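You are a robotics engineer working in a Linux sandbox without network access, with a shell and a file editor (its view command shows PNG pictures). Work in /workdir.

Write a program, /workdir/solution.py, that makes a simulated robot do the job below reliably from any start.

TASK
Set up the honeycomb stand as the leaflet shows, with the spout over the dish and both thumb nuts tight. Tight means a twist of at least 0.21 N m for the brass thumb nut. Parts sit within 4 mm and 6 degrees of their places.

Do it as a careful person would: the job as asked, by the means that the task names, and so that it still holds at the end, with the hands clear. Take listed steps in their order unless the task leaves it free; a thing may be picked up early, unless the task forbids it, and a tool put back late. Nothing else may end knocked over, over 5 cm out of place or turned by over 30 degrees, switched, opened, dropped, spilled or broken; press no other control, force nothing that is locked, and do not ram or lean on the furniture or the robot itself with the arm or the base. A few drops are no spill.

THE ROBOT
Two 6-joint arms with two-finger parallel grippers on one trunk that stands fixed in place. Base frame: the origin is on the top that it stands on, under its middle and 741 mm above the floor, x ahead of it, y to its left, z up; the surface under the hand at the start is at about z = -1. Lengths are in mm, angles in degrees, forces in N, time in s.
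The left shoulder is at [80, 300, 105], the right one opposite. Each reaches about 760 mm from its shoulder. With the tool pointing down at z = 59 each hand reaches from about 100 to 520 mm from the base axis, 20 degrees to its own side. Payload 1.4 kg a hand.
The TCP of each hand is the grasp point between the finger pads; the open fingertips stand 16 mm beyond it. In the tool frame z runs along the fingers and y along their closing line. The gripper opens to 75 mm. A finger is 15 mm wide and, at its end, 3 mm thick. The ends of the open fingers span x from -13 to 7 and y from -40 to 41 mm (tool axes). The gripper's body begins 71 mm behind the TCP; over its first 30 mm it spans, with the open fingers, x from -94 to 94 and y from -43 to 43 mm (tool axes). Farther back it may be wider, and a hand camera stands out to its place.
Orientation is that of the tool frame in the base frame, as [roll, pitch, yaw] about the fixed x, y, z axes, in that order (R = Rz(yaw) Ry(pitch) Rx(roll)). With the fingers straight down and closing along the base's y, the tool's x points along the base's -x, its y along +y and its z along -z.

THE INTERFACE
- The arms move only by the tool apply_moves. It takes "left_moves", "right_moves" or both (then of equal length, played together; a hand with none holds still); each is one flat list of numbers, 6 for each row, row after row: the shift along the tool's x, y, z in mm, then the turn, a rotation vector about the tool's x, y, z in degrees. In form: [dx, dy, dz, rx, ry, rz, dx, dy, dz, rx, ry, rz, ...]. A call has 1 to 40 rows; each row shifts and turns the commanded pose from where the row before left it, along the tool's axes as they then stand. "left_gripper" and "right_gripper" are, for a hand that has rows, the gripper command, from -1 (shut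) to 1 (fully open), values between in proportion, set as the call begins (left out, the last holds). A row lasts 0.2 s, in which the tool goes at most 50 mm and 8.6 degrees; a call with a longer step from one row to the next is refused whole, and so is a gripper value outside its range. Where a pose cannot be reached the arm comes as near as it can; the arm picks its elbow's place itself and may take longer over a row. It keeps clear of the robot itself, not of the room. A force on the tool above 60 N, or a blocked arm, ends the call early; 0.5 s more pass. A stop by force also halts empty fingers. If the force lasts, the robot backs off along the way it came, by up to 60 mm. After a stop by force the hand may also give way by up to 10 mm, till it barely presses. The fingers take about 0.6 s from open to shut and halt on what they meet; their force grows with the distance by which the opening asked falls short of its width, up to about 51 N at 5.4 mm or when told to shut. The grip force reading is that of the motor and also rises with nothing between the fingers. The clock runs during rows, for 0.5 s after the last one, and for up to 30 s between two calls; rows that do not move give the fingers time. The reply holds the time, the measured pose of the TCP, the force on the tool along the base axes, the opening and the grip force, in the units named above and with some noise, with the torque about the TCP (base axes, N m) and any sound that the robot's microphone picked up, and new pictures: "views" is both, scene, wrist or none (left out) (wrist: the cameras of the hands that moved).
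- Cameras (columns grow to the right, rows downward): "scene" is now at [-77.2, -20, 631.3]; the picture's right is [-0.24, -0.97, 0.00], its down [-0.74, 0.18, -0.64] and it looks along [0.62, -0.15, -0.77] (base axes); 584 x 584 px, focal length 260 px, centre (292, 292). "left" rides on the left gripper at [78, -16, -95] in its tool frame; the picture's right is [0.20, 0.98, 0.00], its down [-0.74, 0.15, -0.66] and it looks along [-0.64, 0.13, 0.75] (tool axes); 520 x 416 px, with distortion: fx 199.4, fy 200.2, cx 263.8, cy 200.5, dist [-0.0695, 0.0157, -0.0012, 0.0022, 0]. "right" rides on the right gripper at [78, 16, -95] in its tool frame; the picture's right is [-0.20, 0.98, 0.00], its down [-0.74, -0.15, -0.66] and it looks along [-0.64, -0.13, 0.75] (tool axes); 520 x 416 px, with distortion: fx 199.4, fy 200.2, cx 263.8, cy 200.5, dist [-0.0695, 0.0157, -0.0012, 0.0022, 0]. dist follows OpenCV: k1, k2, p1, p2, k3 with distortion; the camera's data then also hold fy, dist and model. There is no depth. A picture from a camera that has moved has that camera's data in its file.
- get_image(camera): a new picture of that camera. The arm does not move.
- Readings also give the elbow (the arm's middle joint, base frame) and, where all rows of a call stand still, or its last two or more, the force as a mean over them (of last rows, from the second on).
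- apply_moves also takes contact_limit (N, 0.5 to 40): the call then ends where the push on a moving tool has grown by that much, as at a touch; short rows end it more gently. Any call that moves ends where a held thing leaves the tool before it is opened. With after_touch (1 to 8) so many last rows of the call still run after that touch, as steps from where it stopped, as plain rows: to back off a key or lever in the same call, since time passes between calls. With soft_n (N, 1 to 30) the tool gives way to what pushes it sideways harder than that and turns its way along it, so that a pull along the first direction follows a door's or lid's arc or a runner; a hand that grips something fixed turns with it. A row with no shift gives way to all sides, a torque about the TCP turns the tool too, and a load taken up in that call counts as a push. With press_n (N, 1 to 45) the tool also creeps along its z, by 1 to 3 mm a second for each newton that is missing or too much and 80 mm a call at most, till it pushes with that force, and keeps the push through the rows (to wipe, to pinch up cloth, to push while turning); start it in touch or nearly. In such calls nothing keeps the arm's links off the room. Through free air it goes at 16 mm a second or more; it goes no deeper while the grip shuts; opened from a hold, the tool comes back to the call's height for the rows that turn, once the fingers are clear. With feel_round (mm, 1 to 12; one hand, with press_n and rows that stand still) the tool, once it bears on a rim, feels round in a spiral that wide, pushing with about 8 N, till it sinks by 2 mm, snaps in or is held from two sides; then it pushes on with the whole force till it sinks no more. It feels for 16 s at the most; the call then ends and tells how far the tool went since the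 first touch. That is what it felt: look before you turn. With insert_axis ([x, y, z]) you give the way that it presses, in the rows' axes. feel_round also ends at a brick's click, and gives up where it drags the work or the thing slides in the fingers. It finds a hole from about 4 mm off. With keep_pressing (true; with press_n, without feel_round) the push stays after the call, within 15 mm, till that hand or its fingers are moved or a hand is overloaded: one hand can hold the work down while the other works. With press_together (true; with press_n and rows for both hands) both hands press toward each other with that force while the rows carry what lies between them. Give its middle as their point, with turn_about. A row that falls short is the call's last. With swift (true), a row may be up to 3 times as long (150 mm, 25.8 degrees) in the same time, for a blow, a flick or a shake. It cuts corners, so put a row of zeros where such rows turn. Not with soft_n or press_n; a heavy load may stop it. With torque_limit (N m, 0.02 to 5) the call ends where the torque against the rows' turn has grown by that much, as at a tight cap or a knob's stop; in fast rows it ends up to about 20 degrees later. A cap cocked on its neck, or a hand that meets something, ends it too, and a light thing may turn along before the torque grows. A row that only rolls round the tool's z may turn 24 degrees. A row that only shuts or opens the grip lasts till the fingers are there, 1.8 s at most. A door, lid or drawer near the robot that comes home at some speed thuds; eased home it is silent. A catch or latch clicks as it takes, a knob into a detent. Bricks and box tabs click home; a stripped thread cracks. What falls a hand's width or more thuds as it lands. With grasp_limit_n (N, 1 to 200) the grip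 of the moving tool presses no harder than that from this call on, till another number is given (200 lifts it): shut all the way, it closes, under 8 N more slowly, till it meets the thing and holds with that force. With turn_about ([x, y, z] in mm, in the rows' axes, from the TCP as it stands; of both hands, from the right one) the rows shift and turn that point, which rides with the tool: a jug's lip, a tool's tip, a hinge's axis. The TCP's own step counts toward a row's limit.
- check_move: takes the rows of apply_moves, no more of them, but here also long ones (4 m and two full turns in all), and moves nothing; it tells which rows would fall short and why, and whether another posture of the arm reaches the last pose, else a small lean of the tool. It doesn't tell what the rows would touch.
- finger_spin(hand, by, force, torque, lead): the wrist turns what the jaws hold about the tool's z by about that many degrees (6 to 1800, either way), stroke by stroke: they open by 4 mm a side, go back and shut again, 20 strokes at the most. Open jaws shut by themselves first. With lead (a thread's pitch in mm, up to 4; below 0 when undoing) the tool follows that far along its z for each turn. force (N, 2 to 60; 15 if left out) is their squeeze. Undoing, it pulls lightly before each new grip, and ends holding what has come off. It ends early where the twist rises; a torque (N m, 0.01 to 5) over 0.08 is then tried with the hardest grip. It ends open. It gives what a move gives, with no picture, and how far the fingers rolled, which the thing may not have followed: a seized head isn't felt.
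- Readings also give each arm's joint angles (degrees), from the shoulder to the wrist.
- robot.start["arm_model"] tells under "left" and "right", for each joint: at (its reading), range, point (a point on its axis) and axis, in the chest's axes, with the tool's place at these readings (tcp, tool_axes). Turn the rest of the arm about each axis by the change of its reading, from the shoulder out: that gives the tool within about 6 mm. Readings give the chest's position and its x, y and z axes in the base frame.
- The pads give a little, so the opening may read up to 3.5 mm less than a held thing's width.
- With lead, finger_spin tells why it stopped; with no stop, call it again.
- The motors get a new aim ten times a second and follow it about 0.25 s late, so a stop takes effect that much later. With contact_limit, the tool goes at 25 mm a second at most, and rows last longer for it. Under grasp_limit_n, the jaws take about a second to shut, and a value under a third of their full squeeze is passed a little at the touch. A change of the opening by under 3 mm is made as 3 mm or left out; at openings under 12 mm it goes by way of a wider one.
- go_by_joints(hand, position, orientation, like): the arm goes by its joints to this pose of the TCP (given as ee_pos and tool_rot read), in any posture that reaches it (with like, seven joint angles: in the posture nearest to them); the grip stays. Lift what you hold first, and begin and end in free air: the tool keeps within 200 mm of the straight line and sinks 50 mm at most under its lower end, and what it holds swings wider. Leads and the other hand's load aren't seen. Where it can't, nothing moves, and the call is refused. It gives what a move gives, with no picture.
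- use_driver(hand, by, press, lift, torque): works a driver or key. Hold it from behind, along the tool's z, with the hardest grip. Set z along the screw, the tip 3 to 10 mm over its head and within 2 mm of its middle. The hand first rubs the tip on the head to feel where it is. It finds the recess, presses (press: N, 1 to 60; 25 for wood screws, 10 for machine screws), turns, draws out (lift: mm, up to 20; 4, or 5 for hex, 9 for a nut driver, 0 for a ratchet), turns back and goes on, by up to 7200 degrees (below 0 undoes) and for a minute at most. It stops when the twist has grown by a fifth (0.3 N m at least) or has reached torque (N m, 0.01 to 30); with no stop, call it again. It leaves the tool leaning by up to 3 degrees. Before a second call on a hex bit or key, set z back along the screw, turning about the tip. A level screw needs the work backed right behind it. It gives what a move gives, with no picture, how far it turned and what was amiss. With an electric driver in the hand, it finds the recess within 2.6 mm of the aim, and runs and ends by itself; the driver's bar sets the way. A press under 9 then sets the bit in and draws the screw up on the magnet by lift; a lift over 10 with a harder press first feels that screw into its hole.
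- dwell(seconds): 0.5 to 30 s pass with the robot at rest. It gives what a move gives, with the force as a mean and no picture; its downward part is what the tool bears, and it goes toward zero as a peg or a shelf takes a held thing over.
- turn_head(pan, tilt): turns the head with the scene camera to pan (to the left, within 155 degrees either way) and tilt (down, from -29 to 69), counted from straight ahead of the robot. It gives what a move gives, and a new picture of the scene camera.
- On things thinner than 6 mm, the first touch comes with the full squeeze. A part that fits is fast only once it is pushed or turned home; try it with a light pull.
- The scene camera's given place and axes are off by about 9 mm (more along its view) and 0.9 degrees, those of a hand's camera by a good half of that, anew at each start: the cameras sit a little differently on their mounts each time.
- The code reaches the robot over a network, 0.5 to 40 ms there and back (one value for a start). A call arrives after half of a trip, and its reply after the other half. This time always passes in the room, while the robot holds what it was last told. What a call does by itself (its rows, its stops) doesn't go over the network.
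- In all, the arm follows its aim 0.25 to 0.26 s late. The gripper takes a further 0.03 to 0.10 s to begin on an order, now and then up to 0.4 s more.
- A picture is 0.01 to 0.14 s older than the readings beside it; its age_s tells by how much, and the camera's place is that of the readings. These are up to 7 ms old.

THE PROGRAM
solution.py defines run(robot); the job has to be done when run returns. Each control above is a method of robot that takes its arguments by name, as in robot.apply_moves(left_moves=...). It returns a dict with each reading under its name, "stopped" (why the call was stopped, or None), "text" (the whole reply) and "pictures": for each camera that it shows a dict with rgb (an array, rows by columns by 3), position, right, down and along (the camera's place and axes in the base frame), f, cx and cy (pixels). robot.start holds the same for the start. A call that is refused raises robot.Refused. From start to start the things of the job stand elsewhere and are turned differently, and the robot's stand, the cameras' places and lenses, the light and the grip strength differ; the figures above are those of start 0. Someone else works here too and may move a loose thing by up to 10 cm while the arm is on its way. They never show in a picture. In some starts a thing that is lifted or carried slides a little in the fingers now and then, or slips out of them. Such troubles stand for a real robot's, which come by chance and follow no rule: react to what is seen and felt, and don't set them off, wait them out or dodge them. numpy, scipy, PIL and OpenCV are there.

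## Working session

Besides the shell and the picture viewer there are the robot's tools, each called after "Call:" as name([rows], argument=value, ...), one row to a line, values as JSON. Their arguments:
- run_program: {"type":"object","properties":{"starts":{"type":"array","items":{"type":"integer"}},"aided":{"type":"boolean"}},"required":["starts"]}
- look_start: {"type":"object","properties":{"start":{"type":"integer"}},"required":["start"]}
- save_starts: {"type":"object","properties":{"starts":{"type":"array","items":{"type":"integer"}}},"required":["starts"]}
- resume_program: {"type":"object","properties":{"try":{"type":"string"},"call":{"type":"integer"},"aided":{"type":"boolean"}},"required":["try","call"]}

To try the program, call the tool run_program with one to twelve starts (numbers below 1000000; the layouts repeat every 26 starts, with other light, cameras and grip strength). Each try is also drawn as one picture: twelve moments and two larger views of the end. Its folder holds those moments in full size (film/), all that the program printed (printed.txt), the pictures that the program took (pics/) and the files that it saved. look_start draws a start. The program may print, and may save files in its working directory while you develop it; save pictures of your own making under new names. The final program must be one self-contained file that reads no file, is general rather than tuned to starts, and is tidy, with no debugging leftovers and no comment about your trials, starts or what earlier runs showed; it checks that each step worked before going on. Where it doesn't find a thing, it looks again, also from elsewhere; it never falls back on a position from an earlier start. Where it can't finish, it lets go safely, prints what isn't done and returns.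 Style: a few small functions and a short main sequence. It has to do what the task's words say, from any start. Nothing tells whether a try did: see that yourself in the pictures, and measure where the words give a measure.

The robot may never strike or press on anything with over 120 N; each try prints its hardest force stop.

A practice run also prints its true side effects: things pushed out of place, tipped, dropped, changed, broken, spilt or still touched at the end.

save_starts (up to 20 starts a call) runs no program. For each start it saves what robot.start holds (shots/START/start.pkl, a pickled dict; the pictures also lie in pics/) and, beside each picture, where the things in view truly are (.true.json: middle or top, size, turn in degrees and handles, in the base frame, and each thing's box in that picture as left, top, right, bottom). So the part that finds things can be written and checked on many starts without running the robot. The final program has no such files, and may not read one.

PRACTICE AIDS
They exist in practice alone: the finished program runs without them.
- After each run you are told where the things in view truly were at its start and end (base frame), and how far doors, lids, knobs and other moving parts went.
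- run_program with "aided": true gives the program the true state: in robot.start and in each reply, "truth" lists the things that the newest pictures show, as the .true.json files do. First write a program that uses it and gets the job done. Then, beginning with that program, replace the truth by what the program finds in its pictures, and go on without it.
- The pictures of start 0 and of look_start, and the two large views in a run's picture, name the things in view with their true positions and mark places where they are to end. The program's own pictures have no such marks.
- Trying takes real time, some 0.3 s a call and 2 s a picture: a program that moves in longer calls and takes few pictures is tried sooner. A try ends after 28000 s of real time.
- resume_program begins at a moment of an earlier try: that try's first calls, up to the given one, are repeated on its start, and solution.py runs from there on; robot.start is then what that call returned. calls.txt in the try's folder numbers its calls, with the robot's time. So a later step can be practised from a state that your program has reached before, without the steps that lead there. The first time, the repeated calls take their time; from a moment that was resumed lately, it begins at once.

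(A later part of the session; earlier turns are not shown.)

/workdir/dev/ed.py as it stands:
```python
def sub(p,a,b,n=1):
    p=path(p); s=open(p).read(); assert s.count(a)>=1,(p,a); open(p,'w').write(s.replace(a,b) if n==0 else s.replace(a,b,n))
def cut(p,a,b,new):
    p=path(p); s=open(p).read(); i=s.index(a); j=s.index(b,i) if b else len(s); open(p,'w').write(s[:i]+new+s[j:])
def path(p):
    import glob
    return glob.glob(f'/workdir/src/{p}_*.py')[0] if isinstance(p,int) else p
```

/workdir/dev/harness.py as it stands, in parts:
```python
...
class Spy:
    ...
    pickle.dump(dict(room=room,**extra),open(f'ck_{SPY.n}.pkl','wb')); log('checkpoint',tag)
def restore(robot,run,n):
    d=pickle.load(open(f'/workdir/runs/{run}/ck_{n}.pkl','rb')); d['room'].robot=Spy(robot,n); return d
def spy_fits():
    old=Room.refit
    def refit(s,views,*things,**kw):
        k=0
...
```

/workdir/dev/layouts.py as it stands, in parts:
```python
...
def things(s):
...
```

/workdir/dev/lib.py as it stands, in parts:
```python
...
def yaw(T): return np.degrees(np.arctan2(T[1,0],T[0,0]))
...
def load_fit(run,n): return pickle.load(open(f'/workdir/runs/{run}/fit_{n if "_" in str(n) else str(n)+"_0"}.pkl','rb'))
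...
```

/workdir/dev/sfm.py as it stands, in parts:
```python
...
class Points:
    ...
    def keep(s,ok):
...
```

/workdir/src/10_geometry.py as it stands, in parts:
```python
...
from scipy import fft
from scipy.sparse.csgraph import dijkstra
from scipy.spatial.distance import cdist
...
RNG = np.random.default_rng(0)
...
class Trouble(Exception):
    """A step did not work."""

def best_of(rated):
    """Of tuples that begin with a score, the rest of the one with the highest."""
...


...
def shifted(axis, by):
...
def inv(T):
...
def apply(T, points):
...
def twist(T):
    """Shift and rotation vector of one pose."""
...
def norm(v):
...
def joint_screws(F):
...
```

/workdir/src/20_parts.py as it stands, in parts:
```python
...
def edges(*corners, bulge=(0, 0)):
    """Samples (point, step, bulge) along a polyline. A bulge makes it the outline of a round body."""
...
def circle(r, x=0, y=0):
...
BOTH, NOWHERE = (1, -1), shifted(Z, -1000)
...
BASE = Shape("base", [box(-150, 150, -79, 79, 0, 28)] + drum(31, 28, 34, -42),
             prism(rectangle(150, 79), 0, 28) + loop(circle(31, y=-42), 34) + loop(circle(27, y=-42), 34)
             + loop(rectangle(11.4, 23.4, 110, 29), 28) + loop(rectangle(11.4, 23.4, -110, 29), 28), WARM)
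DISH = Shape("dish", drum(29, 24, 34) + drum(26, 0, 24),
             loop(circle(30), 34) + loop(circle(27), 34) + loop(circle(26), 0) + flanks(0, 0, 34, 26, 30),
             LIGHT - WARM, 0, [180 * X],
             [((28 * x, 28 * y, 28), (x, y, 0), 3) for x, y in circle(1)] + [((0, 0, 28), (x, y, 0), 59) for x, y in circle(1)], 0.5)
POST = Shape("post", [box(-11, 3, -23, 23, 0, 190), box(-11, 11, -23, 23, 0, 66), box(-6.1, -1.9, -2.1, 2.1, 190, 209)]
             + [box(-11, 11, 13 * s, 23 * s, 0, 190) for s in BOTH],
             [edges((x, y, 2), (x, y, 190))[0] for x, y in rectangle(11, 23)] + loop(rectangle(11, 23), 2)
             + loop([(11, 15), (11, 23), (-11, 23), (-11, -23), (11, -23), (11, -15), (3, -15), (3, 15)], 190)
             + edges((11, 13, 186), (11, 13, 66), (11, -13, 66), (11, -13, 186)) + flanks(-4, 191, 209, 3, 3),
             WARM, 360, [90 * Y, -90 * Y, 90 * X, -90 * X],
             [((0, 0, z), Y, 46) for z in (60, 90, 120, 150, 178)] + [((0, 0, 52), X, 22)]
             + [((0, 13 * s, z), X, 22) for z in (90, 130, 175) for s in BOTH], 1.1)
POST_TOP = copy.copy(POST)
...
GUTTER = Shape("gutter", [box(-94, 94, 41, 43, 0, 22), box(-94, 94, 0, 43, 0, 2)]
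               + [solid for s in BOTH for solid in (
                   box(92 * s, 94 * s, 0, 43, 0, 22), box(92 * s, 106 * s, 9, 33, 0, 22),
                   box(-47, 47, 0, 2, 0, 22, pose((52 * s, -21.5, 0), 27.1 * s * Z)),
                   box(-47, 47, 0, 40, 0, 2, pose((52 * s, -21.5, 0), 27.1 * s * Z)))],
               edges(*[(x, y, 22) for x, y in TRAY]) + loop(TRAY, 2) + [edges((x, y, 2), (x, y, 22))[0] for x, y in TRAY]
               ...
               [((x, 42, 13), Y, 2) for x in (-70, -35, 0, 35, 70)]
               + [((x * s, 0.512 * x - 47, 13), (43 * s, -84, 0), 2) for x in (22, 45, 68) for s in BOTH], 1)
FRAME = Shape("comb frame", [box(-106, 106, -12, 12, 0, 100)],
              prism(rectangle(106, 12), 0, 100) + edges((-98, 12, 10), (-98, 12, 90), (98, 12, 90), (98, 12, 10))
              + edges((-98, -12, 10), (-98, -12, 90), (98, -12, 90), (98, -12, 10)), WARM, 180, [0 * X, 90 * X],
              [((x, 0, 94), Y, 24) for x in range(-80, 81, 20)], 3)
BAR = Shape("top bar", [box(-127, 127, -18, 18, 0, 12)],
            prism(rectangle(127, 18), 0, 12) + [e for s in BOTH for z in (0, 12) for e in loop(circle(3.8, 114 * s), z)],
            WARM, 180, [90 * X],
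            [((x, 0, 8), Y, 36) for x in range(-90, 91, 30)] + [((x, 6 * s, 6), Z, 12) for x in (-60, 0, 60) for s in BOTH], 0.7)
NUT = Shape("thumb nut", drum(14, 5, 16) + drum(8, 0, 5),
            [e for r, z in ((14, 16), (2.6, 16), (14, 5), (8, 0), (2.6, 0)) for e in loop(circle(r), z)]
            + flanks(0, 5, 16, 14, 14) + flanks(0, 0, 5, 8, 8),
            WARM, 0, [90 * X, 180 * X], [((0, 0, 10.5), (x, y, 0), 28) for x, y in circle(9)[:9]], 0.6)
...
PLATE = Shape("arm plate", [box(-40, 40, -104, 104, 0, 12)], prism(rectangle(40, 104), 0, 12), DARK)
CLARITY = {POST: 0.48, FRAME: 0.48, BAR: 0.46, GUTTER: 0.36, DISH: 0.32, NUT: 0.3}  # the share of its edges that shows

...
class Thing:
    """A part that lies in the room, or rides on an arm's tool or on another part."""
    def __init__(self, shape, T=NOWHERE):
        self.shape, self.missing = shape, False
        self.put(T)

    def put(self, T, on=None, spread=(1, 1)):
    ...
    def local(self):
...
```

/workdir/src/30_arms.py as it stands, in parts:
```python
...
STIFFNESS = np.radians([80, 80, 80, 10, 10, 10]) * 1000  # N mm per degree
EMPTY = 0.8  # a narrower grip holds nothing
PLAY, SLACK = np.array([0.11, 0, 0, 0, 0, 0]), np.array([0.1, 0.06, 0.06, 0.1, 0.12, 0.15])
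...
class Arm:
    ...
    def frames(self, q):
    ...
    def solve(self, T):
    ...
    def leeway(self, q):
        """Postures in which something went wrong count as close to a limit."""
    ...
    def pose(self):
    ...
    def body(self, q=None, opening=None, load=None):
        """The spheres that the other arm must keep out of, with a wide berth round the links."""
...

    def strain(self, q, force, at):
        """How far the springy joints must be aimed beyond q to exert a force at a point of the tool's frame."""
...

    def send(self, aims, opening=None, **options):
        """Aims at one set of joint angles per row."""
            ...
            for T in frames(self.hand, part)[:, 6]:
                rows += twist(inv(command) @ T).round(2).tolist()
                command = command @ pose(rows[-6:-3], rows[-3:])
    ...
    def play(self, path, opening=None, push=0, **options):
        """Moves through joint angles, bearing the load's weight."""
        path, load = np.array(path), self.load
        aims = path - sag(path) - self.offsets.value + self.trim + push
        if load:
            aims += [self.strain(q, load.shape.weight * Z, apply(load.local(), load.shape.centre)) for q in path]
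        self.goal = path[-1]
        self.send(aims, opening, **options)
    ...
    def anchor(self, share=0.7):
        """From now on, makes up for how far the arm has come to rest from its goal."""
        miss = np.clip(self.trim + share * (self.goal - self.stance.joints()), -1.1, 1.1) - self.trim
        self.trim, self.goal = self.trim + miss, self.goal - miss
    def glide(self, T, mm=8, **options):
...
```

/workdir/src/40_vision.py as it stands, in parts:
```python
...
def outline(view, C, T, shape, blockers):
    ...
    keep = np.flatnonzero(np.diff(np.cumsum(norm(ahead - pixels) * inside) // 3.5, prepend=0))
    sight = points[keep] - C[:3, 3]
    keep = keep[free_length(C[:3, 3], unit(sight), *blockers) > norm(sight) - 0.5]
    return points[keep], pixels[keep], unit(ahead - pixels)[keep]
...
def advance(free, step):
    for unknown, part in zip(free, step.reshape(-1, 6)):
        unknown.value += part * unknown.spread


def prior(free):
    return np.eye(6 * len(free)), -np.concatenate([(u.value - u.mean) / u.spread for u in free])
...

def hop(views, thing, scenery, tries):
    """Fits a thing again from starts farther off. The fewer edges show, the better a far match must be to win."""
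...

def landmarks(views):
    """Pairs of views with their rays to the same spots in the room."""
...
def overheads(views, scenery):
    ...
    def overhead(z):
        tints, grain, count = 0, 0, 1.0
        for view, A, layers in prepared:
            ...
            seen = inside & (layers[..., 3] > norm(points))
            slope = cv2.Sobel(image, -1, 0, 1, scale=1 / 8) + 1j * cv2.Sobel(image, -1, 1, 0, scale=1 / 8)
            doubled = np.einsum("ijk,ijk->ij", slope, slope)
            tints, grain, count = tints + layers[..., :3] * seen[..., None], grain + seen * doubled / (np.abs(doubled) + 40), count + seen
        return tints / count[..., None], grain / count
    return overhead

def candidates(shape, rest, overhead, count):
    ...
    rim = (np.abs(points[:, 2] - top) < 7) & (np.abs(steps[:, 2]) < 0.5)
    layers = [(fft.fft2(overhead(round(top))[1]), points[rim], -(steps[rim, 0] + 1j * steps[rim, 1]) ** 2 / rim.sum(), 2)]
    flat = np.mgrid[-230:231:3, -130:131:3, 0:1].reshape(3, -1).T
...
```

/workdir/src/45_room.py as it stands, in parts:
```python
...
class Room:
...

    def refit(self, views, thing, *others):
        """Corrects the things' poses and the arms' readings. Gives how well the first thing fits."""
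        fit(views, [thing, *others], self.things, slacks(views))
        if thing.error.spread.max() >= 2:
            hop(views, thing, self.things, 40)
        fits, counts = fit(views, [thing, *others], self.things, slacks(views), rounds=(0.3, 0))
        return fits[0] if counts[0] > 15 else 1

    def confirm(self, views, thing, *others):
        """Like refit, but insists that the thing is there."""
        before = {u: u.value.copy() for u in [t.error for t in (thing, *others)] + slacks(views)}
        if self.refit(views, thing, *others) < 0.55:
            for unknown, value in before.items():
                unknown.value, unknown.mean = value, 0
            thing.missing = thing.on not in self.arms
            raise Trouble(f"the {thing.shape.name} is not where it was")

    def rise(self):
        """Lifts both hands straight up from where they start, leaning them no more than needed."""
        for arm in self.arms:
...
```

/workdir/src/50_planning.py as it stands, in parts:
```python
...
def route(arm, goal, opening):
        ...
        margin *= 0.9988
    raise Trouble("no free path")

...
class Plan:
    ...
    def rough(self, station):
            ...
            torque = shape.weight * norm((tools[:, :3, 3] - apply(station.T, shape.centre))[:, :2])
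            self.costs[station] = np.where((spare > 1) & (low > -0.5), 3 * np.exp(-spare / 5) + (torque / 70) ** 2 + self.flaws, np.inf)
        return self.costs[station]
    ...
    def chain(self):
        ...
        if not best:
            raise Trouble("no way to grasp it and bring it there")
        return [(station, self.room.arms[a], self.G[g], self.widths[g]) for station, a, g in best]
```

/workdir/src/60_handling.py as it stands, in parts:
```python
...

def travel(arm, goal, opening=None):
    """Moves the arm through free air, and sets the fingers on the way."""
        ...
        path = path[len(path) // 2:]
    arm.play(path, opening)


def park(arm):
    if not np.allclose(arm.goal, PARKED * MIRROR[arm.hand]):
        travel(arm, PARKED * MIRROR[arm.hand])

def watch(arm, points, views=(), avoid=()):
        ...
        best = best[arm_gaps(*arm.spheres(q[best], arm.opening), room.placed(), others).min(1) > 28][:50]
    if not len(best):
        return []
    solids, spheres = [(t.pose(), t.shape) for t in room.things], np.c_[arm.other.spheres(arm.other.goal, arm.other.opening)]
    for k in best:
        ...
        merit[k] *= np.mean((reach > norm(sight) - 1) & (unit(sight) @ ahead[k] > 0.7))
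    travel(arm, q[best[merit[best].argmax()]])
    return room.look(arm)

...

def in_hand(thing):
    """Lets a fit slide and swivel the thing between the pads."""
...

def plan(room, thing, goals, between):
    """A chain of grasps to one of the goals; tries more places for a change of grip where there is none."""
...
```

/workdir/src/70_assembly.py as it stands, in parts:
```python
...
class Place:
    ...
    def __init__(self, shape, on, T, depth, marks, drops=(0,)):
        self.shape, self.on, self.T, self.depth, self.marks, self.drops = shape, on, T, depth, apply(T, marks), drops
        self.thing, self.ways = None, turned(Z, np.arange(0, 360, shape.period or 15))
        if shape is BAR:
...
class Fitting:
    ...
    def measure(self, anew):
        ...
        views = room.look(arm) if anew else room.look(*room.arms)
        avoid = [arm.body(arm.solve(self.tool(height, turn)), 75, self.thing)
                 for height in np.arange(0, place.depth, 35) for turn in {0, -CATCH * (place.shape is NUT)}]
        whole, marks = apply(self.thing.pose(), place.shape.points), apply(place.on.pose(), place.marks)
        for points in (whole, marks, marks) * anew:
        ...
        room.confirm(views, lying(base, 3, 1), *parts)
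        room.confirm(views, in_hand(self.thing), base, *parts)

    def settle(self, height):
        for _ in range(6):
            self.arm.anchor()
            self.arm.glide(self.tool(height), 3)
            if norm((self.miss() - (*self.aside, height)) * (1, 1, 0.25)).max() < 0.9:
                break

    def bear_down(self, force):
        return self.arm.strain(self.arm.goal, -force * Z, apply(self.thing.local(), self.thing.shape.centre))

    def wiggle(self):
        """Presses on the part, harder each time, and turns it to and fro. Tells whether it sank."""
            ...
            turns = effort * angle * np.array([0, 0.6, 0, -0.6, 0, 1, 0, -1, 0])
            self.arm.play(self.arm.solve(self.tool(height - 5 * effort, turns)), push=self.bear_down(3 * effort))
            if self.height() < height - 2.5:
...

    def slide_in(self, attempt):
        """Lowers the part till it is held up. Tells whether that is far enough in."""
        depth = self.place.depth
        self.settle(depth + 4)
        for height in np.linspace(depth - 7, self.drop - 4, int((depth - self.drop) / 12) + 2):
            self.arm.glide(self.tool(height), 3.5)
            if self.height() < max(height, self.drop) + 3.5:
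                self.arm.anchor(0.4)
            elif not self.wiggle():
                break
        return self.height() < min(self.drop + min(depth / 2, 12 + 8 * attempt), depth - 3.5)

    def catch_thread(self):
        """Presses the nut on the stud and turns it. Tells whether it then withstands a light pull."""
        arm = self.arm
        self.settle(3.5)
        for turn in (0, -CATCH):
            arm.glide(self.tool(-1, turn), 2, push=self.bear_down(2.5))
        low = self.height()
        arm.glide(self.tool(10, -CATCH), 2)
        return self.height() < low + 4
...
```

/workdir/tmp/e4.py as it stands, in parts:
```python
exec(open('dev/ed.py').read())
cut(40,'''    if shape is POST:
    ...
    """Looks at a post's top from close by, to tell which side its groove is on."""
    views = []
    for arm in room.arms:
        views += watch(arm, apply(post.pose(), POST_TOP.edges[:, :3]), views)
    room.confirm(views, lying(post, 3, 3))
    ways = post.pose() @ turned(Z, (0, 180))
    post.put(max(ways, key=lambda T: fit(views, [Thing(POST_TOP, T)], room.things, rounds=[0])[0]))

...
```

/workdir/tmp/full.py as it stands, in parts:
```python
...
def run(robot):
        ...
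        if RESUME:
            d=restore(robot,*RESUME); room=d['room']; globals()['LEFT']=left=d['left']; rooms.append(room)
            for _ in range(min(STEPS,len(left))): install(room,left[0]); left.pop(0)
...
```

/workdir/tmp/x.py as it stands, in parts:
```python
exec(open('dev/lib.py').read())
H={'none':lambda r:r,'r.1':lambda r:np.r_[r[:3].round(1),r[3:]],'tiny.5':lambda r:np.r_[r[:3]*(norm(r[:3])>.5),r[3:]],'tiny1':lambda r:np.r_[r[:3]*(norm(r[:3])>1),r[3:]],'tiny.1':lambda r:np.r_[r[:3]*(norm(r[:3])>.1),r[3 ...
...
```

```bash
cd /workdir && cat > tmp/e5.py <<'E'
exec(open('dev/ed.py').read())
sub(30,'rows += twist(inv(command) @ T).round(2).tolist()','rows += ((twist(inv(command) @ T) / GRAIN).round() * GRAIN).tolist()')
sub(30,'EMPTY = 0.8','GRAIN = np.repeat((0.1, 0.01), 3)  # the robot rounds its rows to this\nEMPTY = 0.8')
sub(30,'-1.1, 1.1)','-2.5, 2.5)')
sub(30,'''        if load:
            aims += [self.strain(q, load.shape.weight * Z, apply(load.local(), load.shape.centre)) for q in path]
''','''        if load:
            aims += [(load.weight - push) * self.strain(q) for q in path]
''')
sub(30,' + self.trim + push\n',' + self.trim\n')
sub(30,'''"""Moves through joint angles, bearing the load's weight."""''','''"""Moves through joint angles, bearing the load's weight less a push."""''')
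cut(30,'    def strain(','    def send','''    def strain(self, q):
        """How far the springy joints must be aimed beyond q for each newton that the load weighs."""
        F, load = self.frames(q), self.load
        return np.degrees(np.r_[Z, np.cross(apply(F[6] @ load.local(), load.shape.centre), Z)] @ joint_screws(F)) / STIFFNESS

    def weigh(self):
        """Judges the load's weight from how far the joints give."""
        usual, strain = self.load.shape.weight, self.strain(self.goal)
        extra = strain @ (self.aim - self.read - usual * strain) / (strain @ strain + 3 / usual ** 2)
        self.load.weight = usual + np.clip(extra, -0.4 * usual, 0.4 * usual)

''')
sub(20,'self.shape, self.missing = shape, False','self.shape, self.weight, self.missing = shape, shape.weight, False')
sub(20,'for x, y in circle(1)], 0.5)','for x, y in circle(1)], 0.6)')
sub(20,'for s in BOTH], 1.1)','for s in BOTH], 1.3)')
sub(20,'for s in BOTH], 1)','for s in BOTH], 1.8)')
sub(20,'range(-80, 81, 20)], 3)','range(-80, 81, 20)], 4.7)')
sub(20,'GUTTER: 0.36,','GUTTER: 0.36, BASE: 0.33,')
sub(50,'(torque / 70)','(torque / 100)')
# vision
sub(40,'''    sight = points[keep] - C[:3, 3]
''','''    keep = keep[np.unique(pixels[keep] // 2.5 @ (1, 1000), return_index=True)[1]]
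    sight = points[keep] - C[:3, 3]
''')
cut(40,'def hop(','def landmarks','''def grain(image):
    """The directions of a picture's edges, as complex numbers of twice their angle from the vertical."""
    slope = cv2.Sobel(image, -1, 0, 1, scale=1 / 8) + 1j * cv2.Sobel(image, -1, 1, 0, scale=1 / 8)
    doubled = -np.einsum("ijk,ijk->ij", slope, slope)
    return doubled / (np.abs(doubled) + 35)


def agreement(view, thing, scenery, errors):
    """For many errors of a thing's pose, roughly how well its edges run along those of the picture."""
    C, T = view.chain()[0], thing.chain(view)[0]
    points, _, along = (samples[::2] for samples in outline(view, C, T, thing.shape, view.blockers(scenery)))
    moves = inv(C) @ T @ inv(thing.local()) @ thing.pivot @ pose(errors[:, :3], errors[:, 3:]) @ thing.offset @ inv(T)
    pixels, inside = view.project(apply(np.float32(moves), np.float32(points)))
    u, v = np.int16(pixels * inside[..., None] + 0.5).transpose(2, 0, 1)
    sharp, blurred = (gaussian_filter(grain(view.image), blur) for blur in (2, 6))
    return (((sharp - 0.7 * blurred)[v, u] * inside) @ np.complex64(along @ (-1j, 1)) ** 2).real


def hop(views, thing, scenery):
    """Fits a thing from the likeliest starts farther off too. The fewer edges show, the better a far match must be."""
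    error, others, matches, caution = thing.error, slacks(views), [], 0
    errors = error.mean + (error.spread >= 2) * RNG.normal(0, error.spread * RNG.uniform(1, 5, (15000, 6)))
    scores = sum(agreement(view, thing, scenery, errors) for view in views)
    start, before = error.mean, [u.value for u in others]
    for _ in range(16):
        restore([error, *others], [error.mean, *before])
        (quality,), (count,) = fit(views, [thing], scenery, others)
        caution = caution or 1.6 / np.sqrt(count + 1)
        far = norm((error.value - start) / error.spread)
        matches.append((quality / (1 + far ** 2 / 4) ** caution, error.mean, error.value))
        error.mean = errors[scores.argmax()]
        scores[norm((errors - error.mean) / error.spread) < 1.2] = -np.inf
    error.mean, value = best_of(matches)
    restore([error, *others], [value, *before])


''')
sub(40,'def prior(free):','''def restore(free, values):
    for unknown, value in zip(free, values):
        unknown.value = value


def prior(free):''')
sub(40,'unknown.value += part * unknown.spread','unknown.value = unknown.value + part * unknown.spread')
sub(40,'tints, grain, count = 0, 0, 1.0','tints, lines, count = 0, 0, 1.0')
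cut(40,'''            slope = cv2.Sobel(image, -1, 0, 1, scale=1 / 8) + 1j * cv2.Sobel(image, -1, 1, 0, scale=1 / 8)
            doubled = np''','    return overhead','''            tints, lines, count = tints + layers[..., :3] * seen[..., None], lines + seen * grain(image), count + seen
        return tints / count[..., None], lines / count
''')
sub(40,'-(steps[rim, 0] + 1j','(steps[rim, 0] + 1j')
cut(45,'    def refit(','    def rise','''    def refit(self, views, thing, *others):
        """Corrects the things' poses and the arms' readings. Gives how well the first thing fits."""
        loose = thing.error.spread >= 2
        thing.error.mean = loose * thing.error.value
        if loose.any() and len(views) > 1:
            hop(views, thing, self.things)
        fits, counts = fit(views, [thing, *others], self.things, slacks(views))
        return fits[0] if counts[0] > 15 else 1

    def confirm(self, views, thing, *others):
        """Like refit, but insists that the thing is there."""
        free = [t.error for t in (thing, *others)] + slacks(views)
        before = [u.value for u in free]
        if self.refit(views, thing, *others) < 0.55:
            restore(free, before)
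            thing.missing = thing.on not in self.arms
            raise Trouble(f"the {thing.shape.name} is not where it was")

''')
# handling
sub(60,'''    arm.play(path, opening)


def park''','''    arm.play(path, opening)
    if arm.load:
        arm.weigh()


def park''')
cut(60,'def in_hand(','def plan(','''def sweep(arm, tools):
    """The room that an arm and its load will need at some tool poses."""
    return [arm.body(q, 75, arm.load) for q in arm.solve(np.array(tools))]


def take(arm, thing, G, width):
    """Takes a thing from where it lies or from the other hand."""
    room, giver = arm.room, thing.on
    backs = arm.solve(thing.pose() @ G @ shifted(Z, np.linspace(-BACK, -BACK / 2, 6)))
    travel(arm, backs[np.minimum(arm.leeway(backs), 2).argmax()], min(width + 24, 75))
    room.confirm(room.look(*room.arms) if giver else room.look(arm), thing if giver else lying(thing, 3, 3))
    for back in (22, 8, 0):
        arm.anchor()
        arm.glide(thing.pose() @ G @ shifted(Z, -back))
    thing.missing = not giver
    grip(arm, width)
    held = shifted(Z, 0 if giver else headroom(room, thing)) @ arm.pose()
    thing.put(inv(G), arm, IN_HAND)
    thing.missing = False
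    arm.glide(held, 6)
    if giver:
        release(giver)
        back_off(giver)
    arm.weigh()
    arm.glide(held, 6)
    with contextlib.suppress(Trouble):
        room.confirm(room.look(arm), thing)


def put_down(thing, T):
    arm, room = thing.on, thing.on.room
    tools = shifted(Z, (LIFT, 0)) @ T @ inv(thing.local())
    travel(arm, arm.solve(tools[0]))
    views = room.look(arm)
    room.refit(views + watch(arm.other, apply(thing.pose(), thing.shape.points), views, sweep(arm, tools)), thing)
    for height in (15, 5, -4):
        arm.anchor()
        arm.glide(shifted(Z, height) @ T @ inv(thing.local()), 4)
    release(arm)
    thing.put(T)
    back_off(arm)
    room.confirm(room.look(*room.arms), lying(thing, 4, 4))


''')
sub(60,'def travel(','IN_HAND = (4, 0.8, 4, 1.2, 4, 1.8)  # a thing may slide and swivel between the pads, but hardly tip\n\n\ndef travel(')
sub(60,'''    travel(arm, q[best[merit[best].argmax()]])
    return room.look(arm)''','''    for k in best[np.argsort(-merit[best])[:3]]:
        with contextlib.suppress(NoWay):
            travel(arm, q[k])
            return room.look(arm)
    return []''')
sub(60,'''    if not len(best):
        return []
''','')
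sub(10,'''def best_of''','''class NoWay(Trouble):
    """No move was found, and none was made."""


def best_of''')
sub(50,'raise Trouble("no free path")','raise NoWay("no free path")')
sub(50,'raise Trouble("no way to','raise NoWay("no way to')
sub(70,'''        avoid = [arm.body(arm.solve(self.tool(height, turn)), 75, self.thing)
                 for height in np.arange(0, place.depth, 35) for turn in {0, -CATCH * (place.shape is NUT)}]
''','''        avoid = sweep(arm, [self.tool(height, turn) for height in np.arange(0, place.depth, 35)
                            for turn in {0, -CATCH * (place.shape is NUT)}])
''')
sub(70,'in_hand(self.thing)','self.thing')
cut(70,'    def bear_down','    def wiggle','')
sub(70,'push=self.bear_down(3 * effort)','push=3 * effort')
sub(70,'push=self.bear_down(2.5)','push=2.5')
cut(70,'    def settle','    def wiggle','''    def settle(self, height):
        """Brings the part to rest over its place. Tells whether it got near enough."""
        for _ in range(6):
            self.arm.anchor()
            self.arm.glide(self.tool(height), 3)
            astray = norm((self.miss() - (*self.aside, height)) * (1, 1, 0.25)).max()
            if astray < 0.9:
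                break
        return astray < 3.5

''')
cut(70,'    def slide_in','    def catch_thread','''    def slide_in(self, attempt):
        """Lowers the part till it is held up. Tells whether it is then seen to be far enough in."""
        depth, aim, wiggles = self.place.depth, np.inf, 2
        if not self.settle(depth + 4):
            return False
        while aim > self.drop - 4:
            aim = max(self.height() - 11, self.drop - 4)
            self.arm.glide(self.tool(aim), 3.5)
            if self.height() < max(aim, self.drop) + 4:
                self.arm.anchor(0.4)
            elif wiggles and self.wiggle():
                wiggles -= 1
            else:
                break
        enough = min(self.drop + min(depth / 2, 12 + 8 * attempt), depth - 2.5)
        if self.height() < enough:
            self.measure(False)
        return self.height() < enough + 1

''')
sub(70,'''        self.settle(3.5)
''','''        if not self.settle(3.5):
            return False
''')
sub(70,'''    views = []
    for arm in room.arms:
        views += watch(arm, apply(post.pose(), POST_TOP.edges[:, :3]), views)
''','''    views = []
    for arm in sorted(2 * room.arms, key=lambda a: abs(norm(a.seat[:3, 3] - post.middle()) - 380)):
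        if len(views) < 2:
            park(arm.other)
            views += watch(arm, apply(post.pose(), POST_TOP.edges[:, :3]), views)
''')
E
python3 tmp/e5.py; sed -i 's/def restore(robot/def resume(robot/' dev/harness.py; sed -i 's/d=restore(/d=resume(/' tmp/full.py
cat > tmp/hopb.py <<'E'
exec(open('dev/lib.py').read())
import re
res={}
for run in sys.argv[1:]:
    done=set()
    for l in open(f'runs/{run}/out.txt'):
        m=re.match(r'\[(\d+) .* conf (\D+) ([24]) ',l)
        if m and m[2]!='base' and m.groups()[1:] not in done and os.path.exists(f'runs/{run}/fit_{m[1]}_1.pkl'):
            done.add(m.groups()[1:]); room,views,things,tr,_=load_fit(run,m[1]+'_1'); t=things[0]; T=t.local(); rg=np.random.default_rng(int(m[1])); b=[u.value for u in slacks(views)]
            for k in range(3):
                a=rg.uniform(0,7); r=rg.uniform(10,28)*(0.5 if t.shape in(NUT,DISH) else 1); P=pose((r*np.cos(a),0,r*np.sin(a)),(0,rg.uniform(-9,9),0)) if k else np.eye(4)
                restore(slacks(views),b); t.put(P@T,t.on,IN_HAND); t0=time.time(); q=room.refit(views,*things)
                e=norm(apply(t.local(),t.shape.points)-apply(T,t.shape.points)).max()
                res.setdefault(m[2][-4:]+m[3],[]).append(f'{e:.0f}/{q:.1f}'); res['t']=[f'{time.time()-t0:.1f}']
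for f,r in res.items(): print(f,*r)
E
timeout 560 python3 tmp/hopb.py 024_start1 024_start10 > tmp/h1.txt 2>&1 & timeout 560 python3 tmp/hopb.py 024_start16 024_start8 > tmp/h2.txt 2>&1; wait; cat tmp/h1.txt tmp/h2.txt
```

```text
Traceback (most recent call last):
  File "/workdir/tmp/hopb.py", line 12, in <module>
    restore(slacks(views),b); t.put(P@T,t.on,IN_HAND); t0=time.time(); q=room.refit(views,*things)
                                                                         ~~~~~~~~~~^^^^^^^^^^^^^^^
  File "/workdir/src/45_room.py", line 52, in refit
    hop(views, thing, self.things)
    ~~~^^^^^^^^^^^^^^^^^^^^^^^^^^^
  File "/workdir/src/40_vision.py", line 187, in hop
    scores = sum(agreement(view, thing, scenery, errors) for view in views)
  File "/workdir/src/40_vision.py", line 187, in <genexpr>
    scores = sum(agreement(view, thing, scenery, errors) for view in views)
                 ~~~~~~~~~^^^^^^^^^^^^^^^^^^^^^^^^^^^^^^
  File "/workdir/src/40_vision.py", line 179, in agreement
    sharp, blurred = (gaussian_filter(grain(view.image), blur) for blur in (2, 6))
    ^^^^^^^^^^^^^^
  File "/workdir/src/40_vision.py", line 179, in <genexpr>
    sharp, blurred = (gaussian_filter(grain(view.image), blur) for blur in (2, 6))
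                      ^^^^^^^^^^^^^^^
NameError: name 'gaussian_filter' is not defined
Traceback (most recent call last):
  File "/workdir/tmp/hopb.py", line 12, in <module>
    restore(slacks(views),b); t.put(P@T,t.on,IN_HAND); t0=time.time(); q=room.refit(views,*things)
                                                                         ~~~~~~~~~~^^^^^^^^^^^^^^^
  File "/workdir/src/45_room.py", line 52, in refit
    hop(views, thing, self.things)
    ~~~^^^^^^^^^^^^^^^^^^^^^^^^^^^
  File "/workdir/src/40_vision.py", line 187, in hop
    scores = sum(agreement(view, thing, scenery, errors) for view in views)
  File "/workdir/src/40_vision.py", line 187, in <genexpr>
    scores = sum(agreement(view, thing, scenery, errors) for view in views)
                 ~~~~~~~~~^^^^^^^^^^^^^^^^^^^^^^^^^^^^^^
  File "/workdir/src/40_vision.py", line 179, in agreement
    sharp, blurred = (gaussian_filter(grain(view.image), blur) for blur in (2, 6))
    ^^^^^^^^^^^^^^
  File "/workdir/src/40_vision.py", line 179, in <genexpr>
    sharp, blurred = (gaussian_filter(grain(view.image), blur) for blur in (2, 6))
                      ^^^^^^^^^^^^^^^
NameError: name 'gaussian_filter' is not defined
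```

```bash
cd /workdir && sed -i 's/from scipy.sparse.csgraph import dijkstra/from scipy.ndimage import gaussian_filter/' src/10_geometry.py; grep -n dijkstra src/*; timeout 560 python3 tmp/hopb.py 024_start1 024_start10 > tmp/h1.txt 2>&1 & timeout 560 python3 tmp/hopb.py 024_start16 024_start8 > tmp/h2.txt 2>&1; wait; cat tmp/h1.txt tmp/h2.txt
```

```text
dish4 0/1.1 0/1.1 0/1.1 1/1.0 1/1.0 1/1.0
t 1.8
post4 0/1.1 0/1.1 0/1.1 0/1.0 0/1.0 1/1.0
tter4 0/0.9 1/0.9 1/0.9 0/1.0 0/1.0 0/1.0
rame4 0/1.0 0/1.0 0/1.0 1/0.9 0/0.9 1/0.9
 bar4 0/1.1 0/1.1 0/1.1 1/0.9 1/0.9 1/0.9
 bar2 0/1.1 0/1.1 0/1.1
 nut4 0/0.9 0/0.8 0/0.8 0/0.8 1/0.8 0/0.8
dish4 0/1.1 0/1.1 0/1.1 0/1.0 0/1.0 0/1.0
t 0.8
post4 0/1.0 0/1.1 0/1.1 0/1.1 0/1.1 0/1.1
tter4 0/0.9 0/1.0 0/0.9 0/0.9 0/0.9 0/0.9
rame4 0/1.0 0/1.0 4/1.0 0/0.9 0/0.9 0/0.9
 bar4 0/1.1 0/1.1 0/1.1 1/1.3 0/1.3 1/1.3
 nut4 0/1.1 0/1.1 0/1.1 0/0.8 0/0.8 0/0.8
post2 0/1.0 0/1.0 0/1.0
rame2 0/0.9 0/0.9 0/0.9
 nut2 1/0.8 1/0.8 1/0.8
```

```bash
cd /workdir && cat tmp/why.py; cat > tmp/x.py <<'E'
__name__='x'; exec(open('tmp/plan.py').read())
room=mkroom(2); t=min(room.all(POST),key=lambda t:t.middle()[0]); print([(o.shape.name,o.middle().round().tolist(),round(yaw(o.pose()))) for o in room.things[2:]])
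for PARKED in np.array([(65,12,-42,80,0,0),(100,20,-50,80,0,0),(115,25,-50,80,0,0),(135,20,-50,80,0,0)],float):
    P=Plan(room,t,[],[]); st=Station('start',t.pose(),headroom(room,t)); c=P.exact(st)
    print(PARKED,headroom(room,t),c.min(1),np.isfinite(c).sum(1))
    for a,arm in enumerate(room.arms):
        g=np.flatnonzero(arm.leeway(arm.solve(st.T@P.G))>-3)
        if len(g):
            q,cen,rad,w=P.postures(st,a,g); o=arm.other
            g1=arm_gaps(cen,rad,room.placed(t),[]).reshape(len(g),-1).min(1); g2=gaps(cen,rad,[],o.body(PARKED*MIRROR[o.hand],75))[:,:-1].reshape(len(g),-1).min(1); l=arm.leeway(q)
            for k in np.argsort(-np.minimum(np.minimum(g1,g2),3*l.min(1)))[:3]: print('  ',arm.hand,P.G[g[k]][:3,3].round(),P.widths[g[k]],round(lean(st.T@P.G[g[k]])),'room',g1[k].round(),'other',g2[k].round(),'lee',l[k].round())
E
python3 tmp/x.py
```

```text
__name__='x'; exec(open('tmp/plan.py').read())
def setup(s,k):
    room=mkroom(s)
    for i,place in enumerate(leaflet(room)):
        sh=place.shape; free=[t for t in room.all(sh) if t not in room.stand()]
        if not free: continue
        t=min(free,key=lambda t:norm(t.middle()-place.middle()))
        if i==k: return room,place,t
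        t.put(place.T,place.on)
def why(P,st,top=2):
    room=P.room; out=[]
    P.costs.pop(st,None); P.checked={c for c in P.checked if c[0] is not st}
    r=P.rough(st).copy(); e=P.exact(st)
    for a in (0,1):
        g=np.flatnonzero(r[a]<np.inf); s=f'{"LR"[a]} rough {len(g)} exact {np.isfinite(e[a]).sum()} {e[a].min():.1f}'
        if len(g) and np.isinf(e[a].min()):
            q,c,rad,w=P.postures(st,a,g); other=room.arms[1-a]; spare=room.arms[a].leeway(q).min(1)
            parts={sh.name+str(i):(gaps(c,rad,[(T,sh)],POLE*(1,1,1,0)-(900,0,0,0))+1)[:,:-1].reshape(len(g),-1).min(1) for i,(T,sh) in enumerate(room.placed(P.thing))}
            parts['table']=(gaps(c,rad,[],POLE-(900,0,0,0))+1)[:,:-1].reshape(len(g),-1).min(1)
            parts['self']=(arm_gaps(c+1000*Z,rad,[],[])+1).reshape(len(g),-1).min(1)
            parts['other']=(gaps(c+1000*Z,rad,[],np.vstack([POLE,other.body(PARKED*MIRROR[other.hand],75)])+(0,0,1000,0))+1)[:,:-1].reshape(len(g),-1).min(1)
            worst=np.minimum(np.min(list(parts.values()),0),spare)
            for k in np.argsort(-worst)[:top]: s+=f' | spare {spare[k]:.1f} lean {lean(st.T@P.G[g[k]]):.0f} '+str({n:round(v[k]) for n,v in parts.items() if v[k]<0.01 and (n=="table" or v[k]<parts["table"][k]-.01)})
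        out.append(s)
    return '\n    '.join(out)
for a in sys.argv[1:]:
    s,k=map(int,a.split(':')); room,place,t=setup(s,k); goals=list(place.goals()); P=Plan(room,t,goals,[])
    print(a,t.shape.name,t.middle().round(),'yaw',round(yaw(t.pose())),'up',t.pose()[2,2].round(),'->',place.middle().round(),'base yaw',round(yaw(room.all(BASE)[0].pose())))
    print('  start',why(P,Station('start',t.pose(),headroom(room,t))))
    l=np.array([P.exact(g) for g in goals]); print('  goal',l.min((0,2)))
    if np.isinf(l.min()): print('  goal0',why(P,goals[0]))
[('base', [263.0, 57.0, 17.0], -91), ('post', [132.0, 361.0, 104.0], 80), ('post', [81.0, 124.0, 104.0], 64), ('dish', [31.0, -125.0, 17.0], -134), ('gutter', [492.0, -333.0, 11.0], 51), ('comb frame', [403.0, 386.0, 56.0], -94), ('top bar', [224.0, -261.0, 6.0], -103), ('thumb nut', [434.0, 72.0, 8.0], 28), ('thumb nut', [438.0, -35.0, 8.0], -175), ('comb holder', [403.0, 386.0, 11.0], -94), ('post holder', [235.0, 352.0, 14.0], -89), ('leaflet', [628.0, 73.0, 134.0], -86)]
[ 65.  12. -42.  80.   0.   0.] 35 [0.38 0.11] [27 71]
   left [  0.   0. 150.] 46 40 room 29.0 other 50.0 lee [10. 10. 10.  9.  9.]
   left [  0.   0. 178.] 46 40 room 29.0 other 50.0 lee [10. 10. 10.  9.  8.]
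   left [  6.   0. 158.] 46 40 room 30.0 other 50.0 lee [10. 10. 10.  9.  8.]
   right [  0.   4. 135.] 22 -60 room 50.0 other 50.0 lee [20. 20. 20. 20. 20.]
   right [  0.   5. 136.] 22 -50 room 50.0 other 50.0 lee [24. 24. 20. 23. 19.]
   right [  0. -18.  99.] 22 -30 room 50.0 other 50.0 lee [23. 21. 17. 21. 18.]
[100.  20. -50.  80.   0.   0.] 35 [0.38 0.11] [27 71]
   left [  0.   0. 150.] 46 40 room 29.0 other 50.0 lee [10. 10. 10.  9.  9.]
   left [  0.   0. 178.] 46 40 room 29.0 other 50.0 lee [10. 10. 10.  9.  8.]
   left [  6.   0. 158.] 46 40 room 30.0 other 50.0 lee [10. 10. 10.  9.  8.]
   right [  0.   4. 135.] 22 -60 room 50.0 other 50.0 lee [20. 20. 20. 20. 20.]
   right [  0.   5. 136.] 22 -50 room 50.0 other 50.0 lee [24. 24. 20. 23. 19.]
   right [  0. -18.  99.] 22 -30 room 50.0 other 50.0 lee [23. 21. 17. 21. 18.]
[115.  25. -50.  80.   0.   0.] 35 [0.38 0.11] [27 71]
   left [  0.   0. 150.] 46 40 room 29.0 other 50.0 lee [10. 10. 10.  9.  9.]
   left [  0.   0. 178.] 46 40 room 29.0 other 50.0 lee [10. 10. 10.  9.  8.]
   left [  6.   0. 158.] 46 40 room 30.0 other 50.0 lee [10. 10. 10.  9.  8.]
   right [  0.   4. 135.] 22 -60 room 50.0 other 50.0 lee [20. 20. 20. 20. 20.]
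   right [  0.   5. 136.] 22 -50 room 50.0 other 50.0 lee [24. 24. 20. 23. 19.]
   right [  0. -18.  99.] 22 -30 room 50.0 other 50.0 lee [23. 21. 17. 21. 18.]
[135.  20. -50.  80.   0.   0.] 35 [0.38 0.11] [27 71]
   left [  0.   0. 150.] 46 40 room 29.0 other 50.0 lee [10. 10. 10.  9.  9.]
   left [  0.   0. 178.] 46 40 room 29.0 other 50.0 lee [10. 10. 10.  9.  8.]
   left [  6.   0. 158.] 46 40 room 30.0 other 50.0 lee [10. 10. 10.  9.  8.]
   right [  0.   4. 135.] 22 -60 room 50.0 other 50.0 lee [20. 20. 20. 20. 20.]
   right [  0.   5. 136.] 22 -50 room 50.0 other 50.0 lee [24. 24. 20. 23. 19.]
   right [  0. -18.  99.] 22 -30 room 50.0 other 50.0 lee [23. 21. 17. 21. 18.]
```

```bash
cd /workdir && sed -i 's/t=min(room.all(POST)/t=max(room.all(POST)/; s/; print(\[(o.shape.*$//; s/\[:3\]: print/[:2]: print/' tmp/x.py && python3 tmp/x.py; python3 tmp/why.py 24:4 9:4; ls shots/2/pics runs/013_start2/film | head -20
```

```text
[ 65.  12. -42.  80.   0.   0.] 35 [inf inf] [0 0]
   left [  0. -16.  99.] 22 -20 room 2.0 other 50.0 lee [ 5.  1. -3.  2. -1.]
   left [ 8.  0. 66.] 46 -50 room -10.0 other 29.0 lee [ 4. -0. -4.  0. -3.]
   right [ -9.   0. 147.] 46 110 room -36.0 other -59.0 lee [13. 16. 18. 10.  7.]
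   right [ -9.   0. 173.] 46 120 room -36.0 other -60.0 lee [ 3.  6.  8. -0. -4.]
[100.  20. -50.  80.   0.   0.] 35 [inf inf] [0 0]
   left [  0. -16.  99.] 22 -20 room 2.0 other 50.0 lee [ 5.  1. -3.  2. -1.]
   left [ 8.  0. 66.] 46 -50 room -10.0 other 29.0 lee [ 4. -0. -4.  0. -3.]
   right [-10.   0. 180.] 46 80 room 22.0 other -32.0 lee [58. 55. 52. 60. 60.]
   right [ -9.   0. 183.] 46 60 room 34.0 other -32.0 lee [13. -6. -6. 22. 28.]
[115.  25. -50.  80.   0.   0.] 35 [inf inf] [0 0]
   left [  0. -16.  99.] 22 -20 room 2.0 other 50.0 lee [ 5.  1. -3.  2. -1.]
   left [ 8.  0. 66.] 46 -50 room -10.0 other 29.0 lee [ 4. -0. -4.  0. -3.]
   right [ -9.   0. 181.] 46 70 room 37.0 other -15.0 lee [43. 38. 33. 48. 53.]
   right [  0.   0. 178.] 46 70 room 46.0 other -17.0 lee [39. 34. 29. 45. 50.]
[135.  20. -50.  80.   0.   0.] 35 [inf inf] [0 0]
   left [  0. -16.  99.] 22 -20 room 2.0 other 50.0 lee [ 5.  1. -3.  2. -1.]
   left [ 8.  0. 66.] 46 -50 room -10.0 other 29.0 lee [ 4. -0. -4.  0. -3.]
   right [ -9.   0. 181.] 46 70 room 37.0 other -12.0 lee [43. 38. 33. 48. 53.]
   right [  0.   0. 178.] 46 70 room 46.0 other -14.0 lee [39. 34. 29. 45. 50.]
24:4 comb frame [741. 260.  56.] yaw -144 up 1.0 -> [490.  58. 147.] base yaw -145
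  start L rough 20 exact 0 inf | spare -6.2 lean 70 {'post3': -12} | spare -6.2 lean 70 {'post3': -15}
    R rough 0 exact 0 inf
  goal [ inf 1.07]
9:4 comb frame [513. 302.  56.] yaw -96 up 1.0 -> [397.  32. 147.] base yaw -97
  start L rough 61 exact 3 12.5
    R rough 8 exact 4 13.7
  goal [2.42 0.92]
runs/013_start2/film:
00_0s.png
01_21s.png
02_33s.png
03_53s.png
04_71s.png
05_84s.png
06_99s.png
07_111s.png
08_137s.png
09_165s.png
10_211s.png
11_246s.png

shots/2/pics:
000_left.json
000_left.png
000_left.true.json
000_right.json
000_right.png
```

```bash
cd /workdir && cat > tmp/x.py <<'E'
__name__='x'; exec(open('tmp/plan.py').read())
room=mkroom(2); t=max(room.all(POST),key=lambda t:t.middle()[0]); out=[]
for PARKED in np.array([(100,35,-68,85,0,0),(120,35,-68,85,0,0),(140,35,-68,85,0,0),(100,50,-68,80,0,0),(120,50,-68,80,0,0),(140,50,-68,80,0,0),(-90,-60,40,60,0,0),(40,-60,10,60,0,0),(10,-60,10,60,0,0)],float):
    P=Plan(room,t,[],[]); st=Station('start',t.pose(),headroom(room,t)); c=P.exact(st); a=1; arm=room.arms[1]
    g=np.flatnonzero(arm.leeway(arm.solve(st.T@P.G))>3)
    q,cen,rad,w=P.postures(st,a,g); o=arm.other; B=o.body(PARKED,75)
    D=cdist(cen.reshape(-1,3),B[:,:3]).reshape(len(g),-1,len(rad),len(B))-rad[:,None]-B[:,3]; g2=D.min((1,2,3)); k=g2.argmax(); _,i,j=np.unravel_index(D[k].argmin(),D[k].shape)
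    print(PARKED,o.frames(PARKED)[6,:3,3].round(),c.min(1),P.G[g[k]][:3,3].round(),round(lean(st.T@P.G[g[k]])),g2[k].round(),i,j-len(B),q[k,2].round())
E
python3 tmp/x.py
```

```text
[100.  35. -68.  85.   0.   0.] [-19. 751. 289.] [inf inf] [ -9.   0. 183.] 60 -17.0 20 -6 [ 85.  59. -76.  47.  -4.   2.]
[120.  35. -68.  85.   0.   0.] [-169.  696.  289.] [inf inf] [ -9.   0. 183.] 60 -1.0 3 -7 [ 85.  59. -76.  47.  -4.   2.]
[140.  35. -68.  85.   0.   0.] [-290.  594.  289.] [ inf 1.35] [ -9.   0. 183.] 60 10.0 5 -7 [ 85.  59. -76.  47.  -4.   2.]
[100.  50. -68.  80.   0.   0.] [-29. 803. 175.] [inf inf] [ -9.   0. 183.] 60 -7.0 1 -7 [ 85.  59. -76.  47.  -4.   2.]
[120.  50. -68.  80.   0.   0.] [-195.  742.  175.] [ inf 1.14] [ -9.   0. 183.] 60 10.0 2 -7 [ 85.  59. -76.  47.  -4.   2.]
[140.  50. -68.  80.   0.   0.] [-331.  628.  175.] [ inf 1.35] [ -9.   0. 183.] 60 22.0 3 -1 [ 85.  59. -76.  47.  -4.   2.]
[-90. -60.  40.  60.   0.   0.] [ 60. 143. 189.] [inf inf] [ -9.   0. 155.] 60 -34.0 83 -14 [ 85.  55. -62.  37.  -4.   2.]
[ 40. -60.  10.  60.   0.   0.] [161. 385. 378.] [inf inf] [  0.   0. 178.] 60 -14.0 69 -16 [ 85.  60. -76.  46.  -4.   2.]
[ 10. -60.  10.  60.   0.   0.] [190. 323. 378.] [inf inf] [ -9.   0. 153.] 70 -14.0 5 -1 [ 85.  41. -29.   8.  -5.   2.]
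```

View /workdir/runs/013_start2/film/04_71s.png

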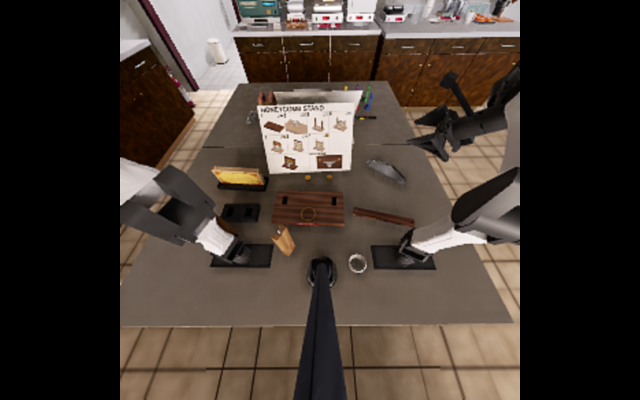

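```bash
cd /workdir && cat > tmp/x.py <<'E'
__name__='x'; exec(open('tmp/plan.py').read())
for s in range(26):
    room=mkroom(s); pl=leaflet(room); gh=[Thing(POST,p.on.pose()@p.T) for p in pl if p.shape is POST]; base=list(room.things); out=[]
    for t in room.all(GUTTER,FRAME,BAR,NUT,POST):
        c=[]
        for extra in (gh,[]):
            room.things=base+extra; P=Plan(room,t,[],[]); st=Station('start',t.pose(),headroom(room,t)); e=P.exact(st); c.append(e.min().round(1))
        if c[0]>5: a,g=np.unravel_index(e.argmin(),e.shape); out.append(f'{t.shape.name} {c[0]} {c[1]} {P.G[g][:3,3].round()} lean {lean(st.T@P.G[g]):.0f} head {headroom(room,t)}')
    if out: print(s,out)
E
python3 tmp/x.py
```

```text
2 ['post inf inf [ 0.  0. 60.] lean 150 head 35']
9 ['comb frame 12.5 12.5 [-55.   0. 103.] lean -30 head 35']
13 ['comb frame inf inf [-80.   0.  94.] lean 140 head 35']
24 ['comb frame inf 1.3 [20.  0. 94.] lean 70 head 35']
```

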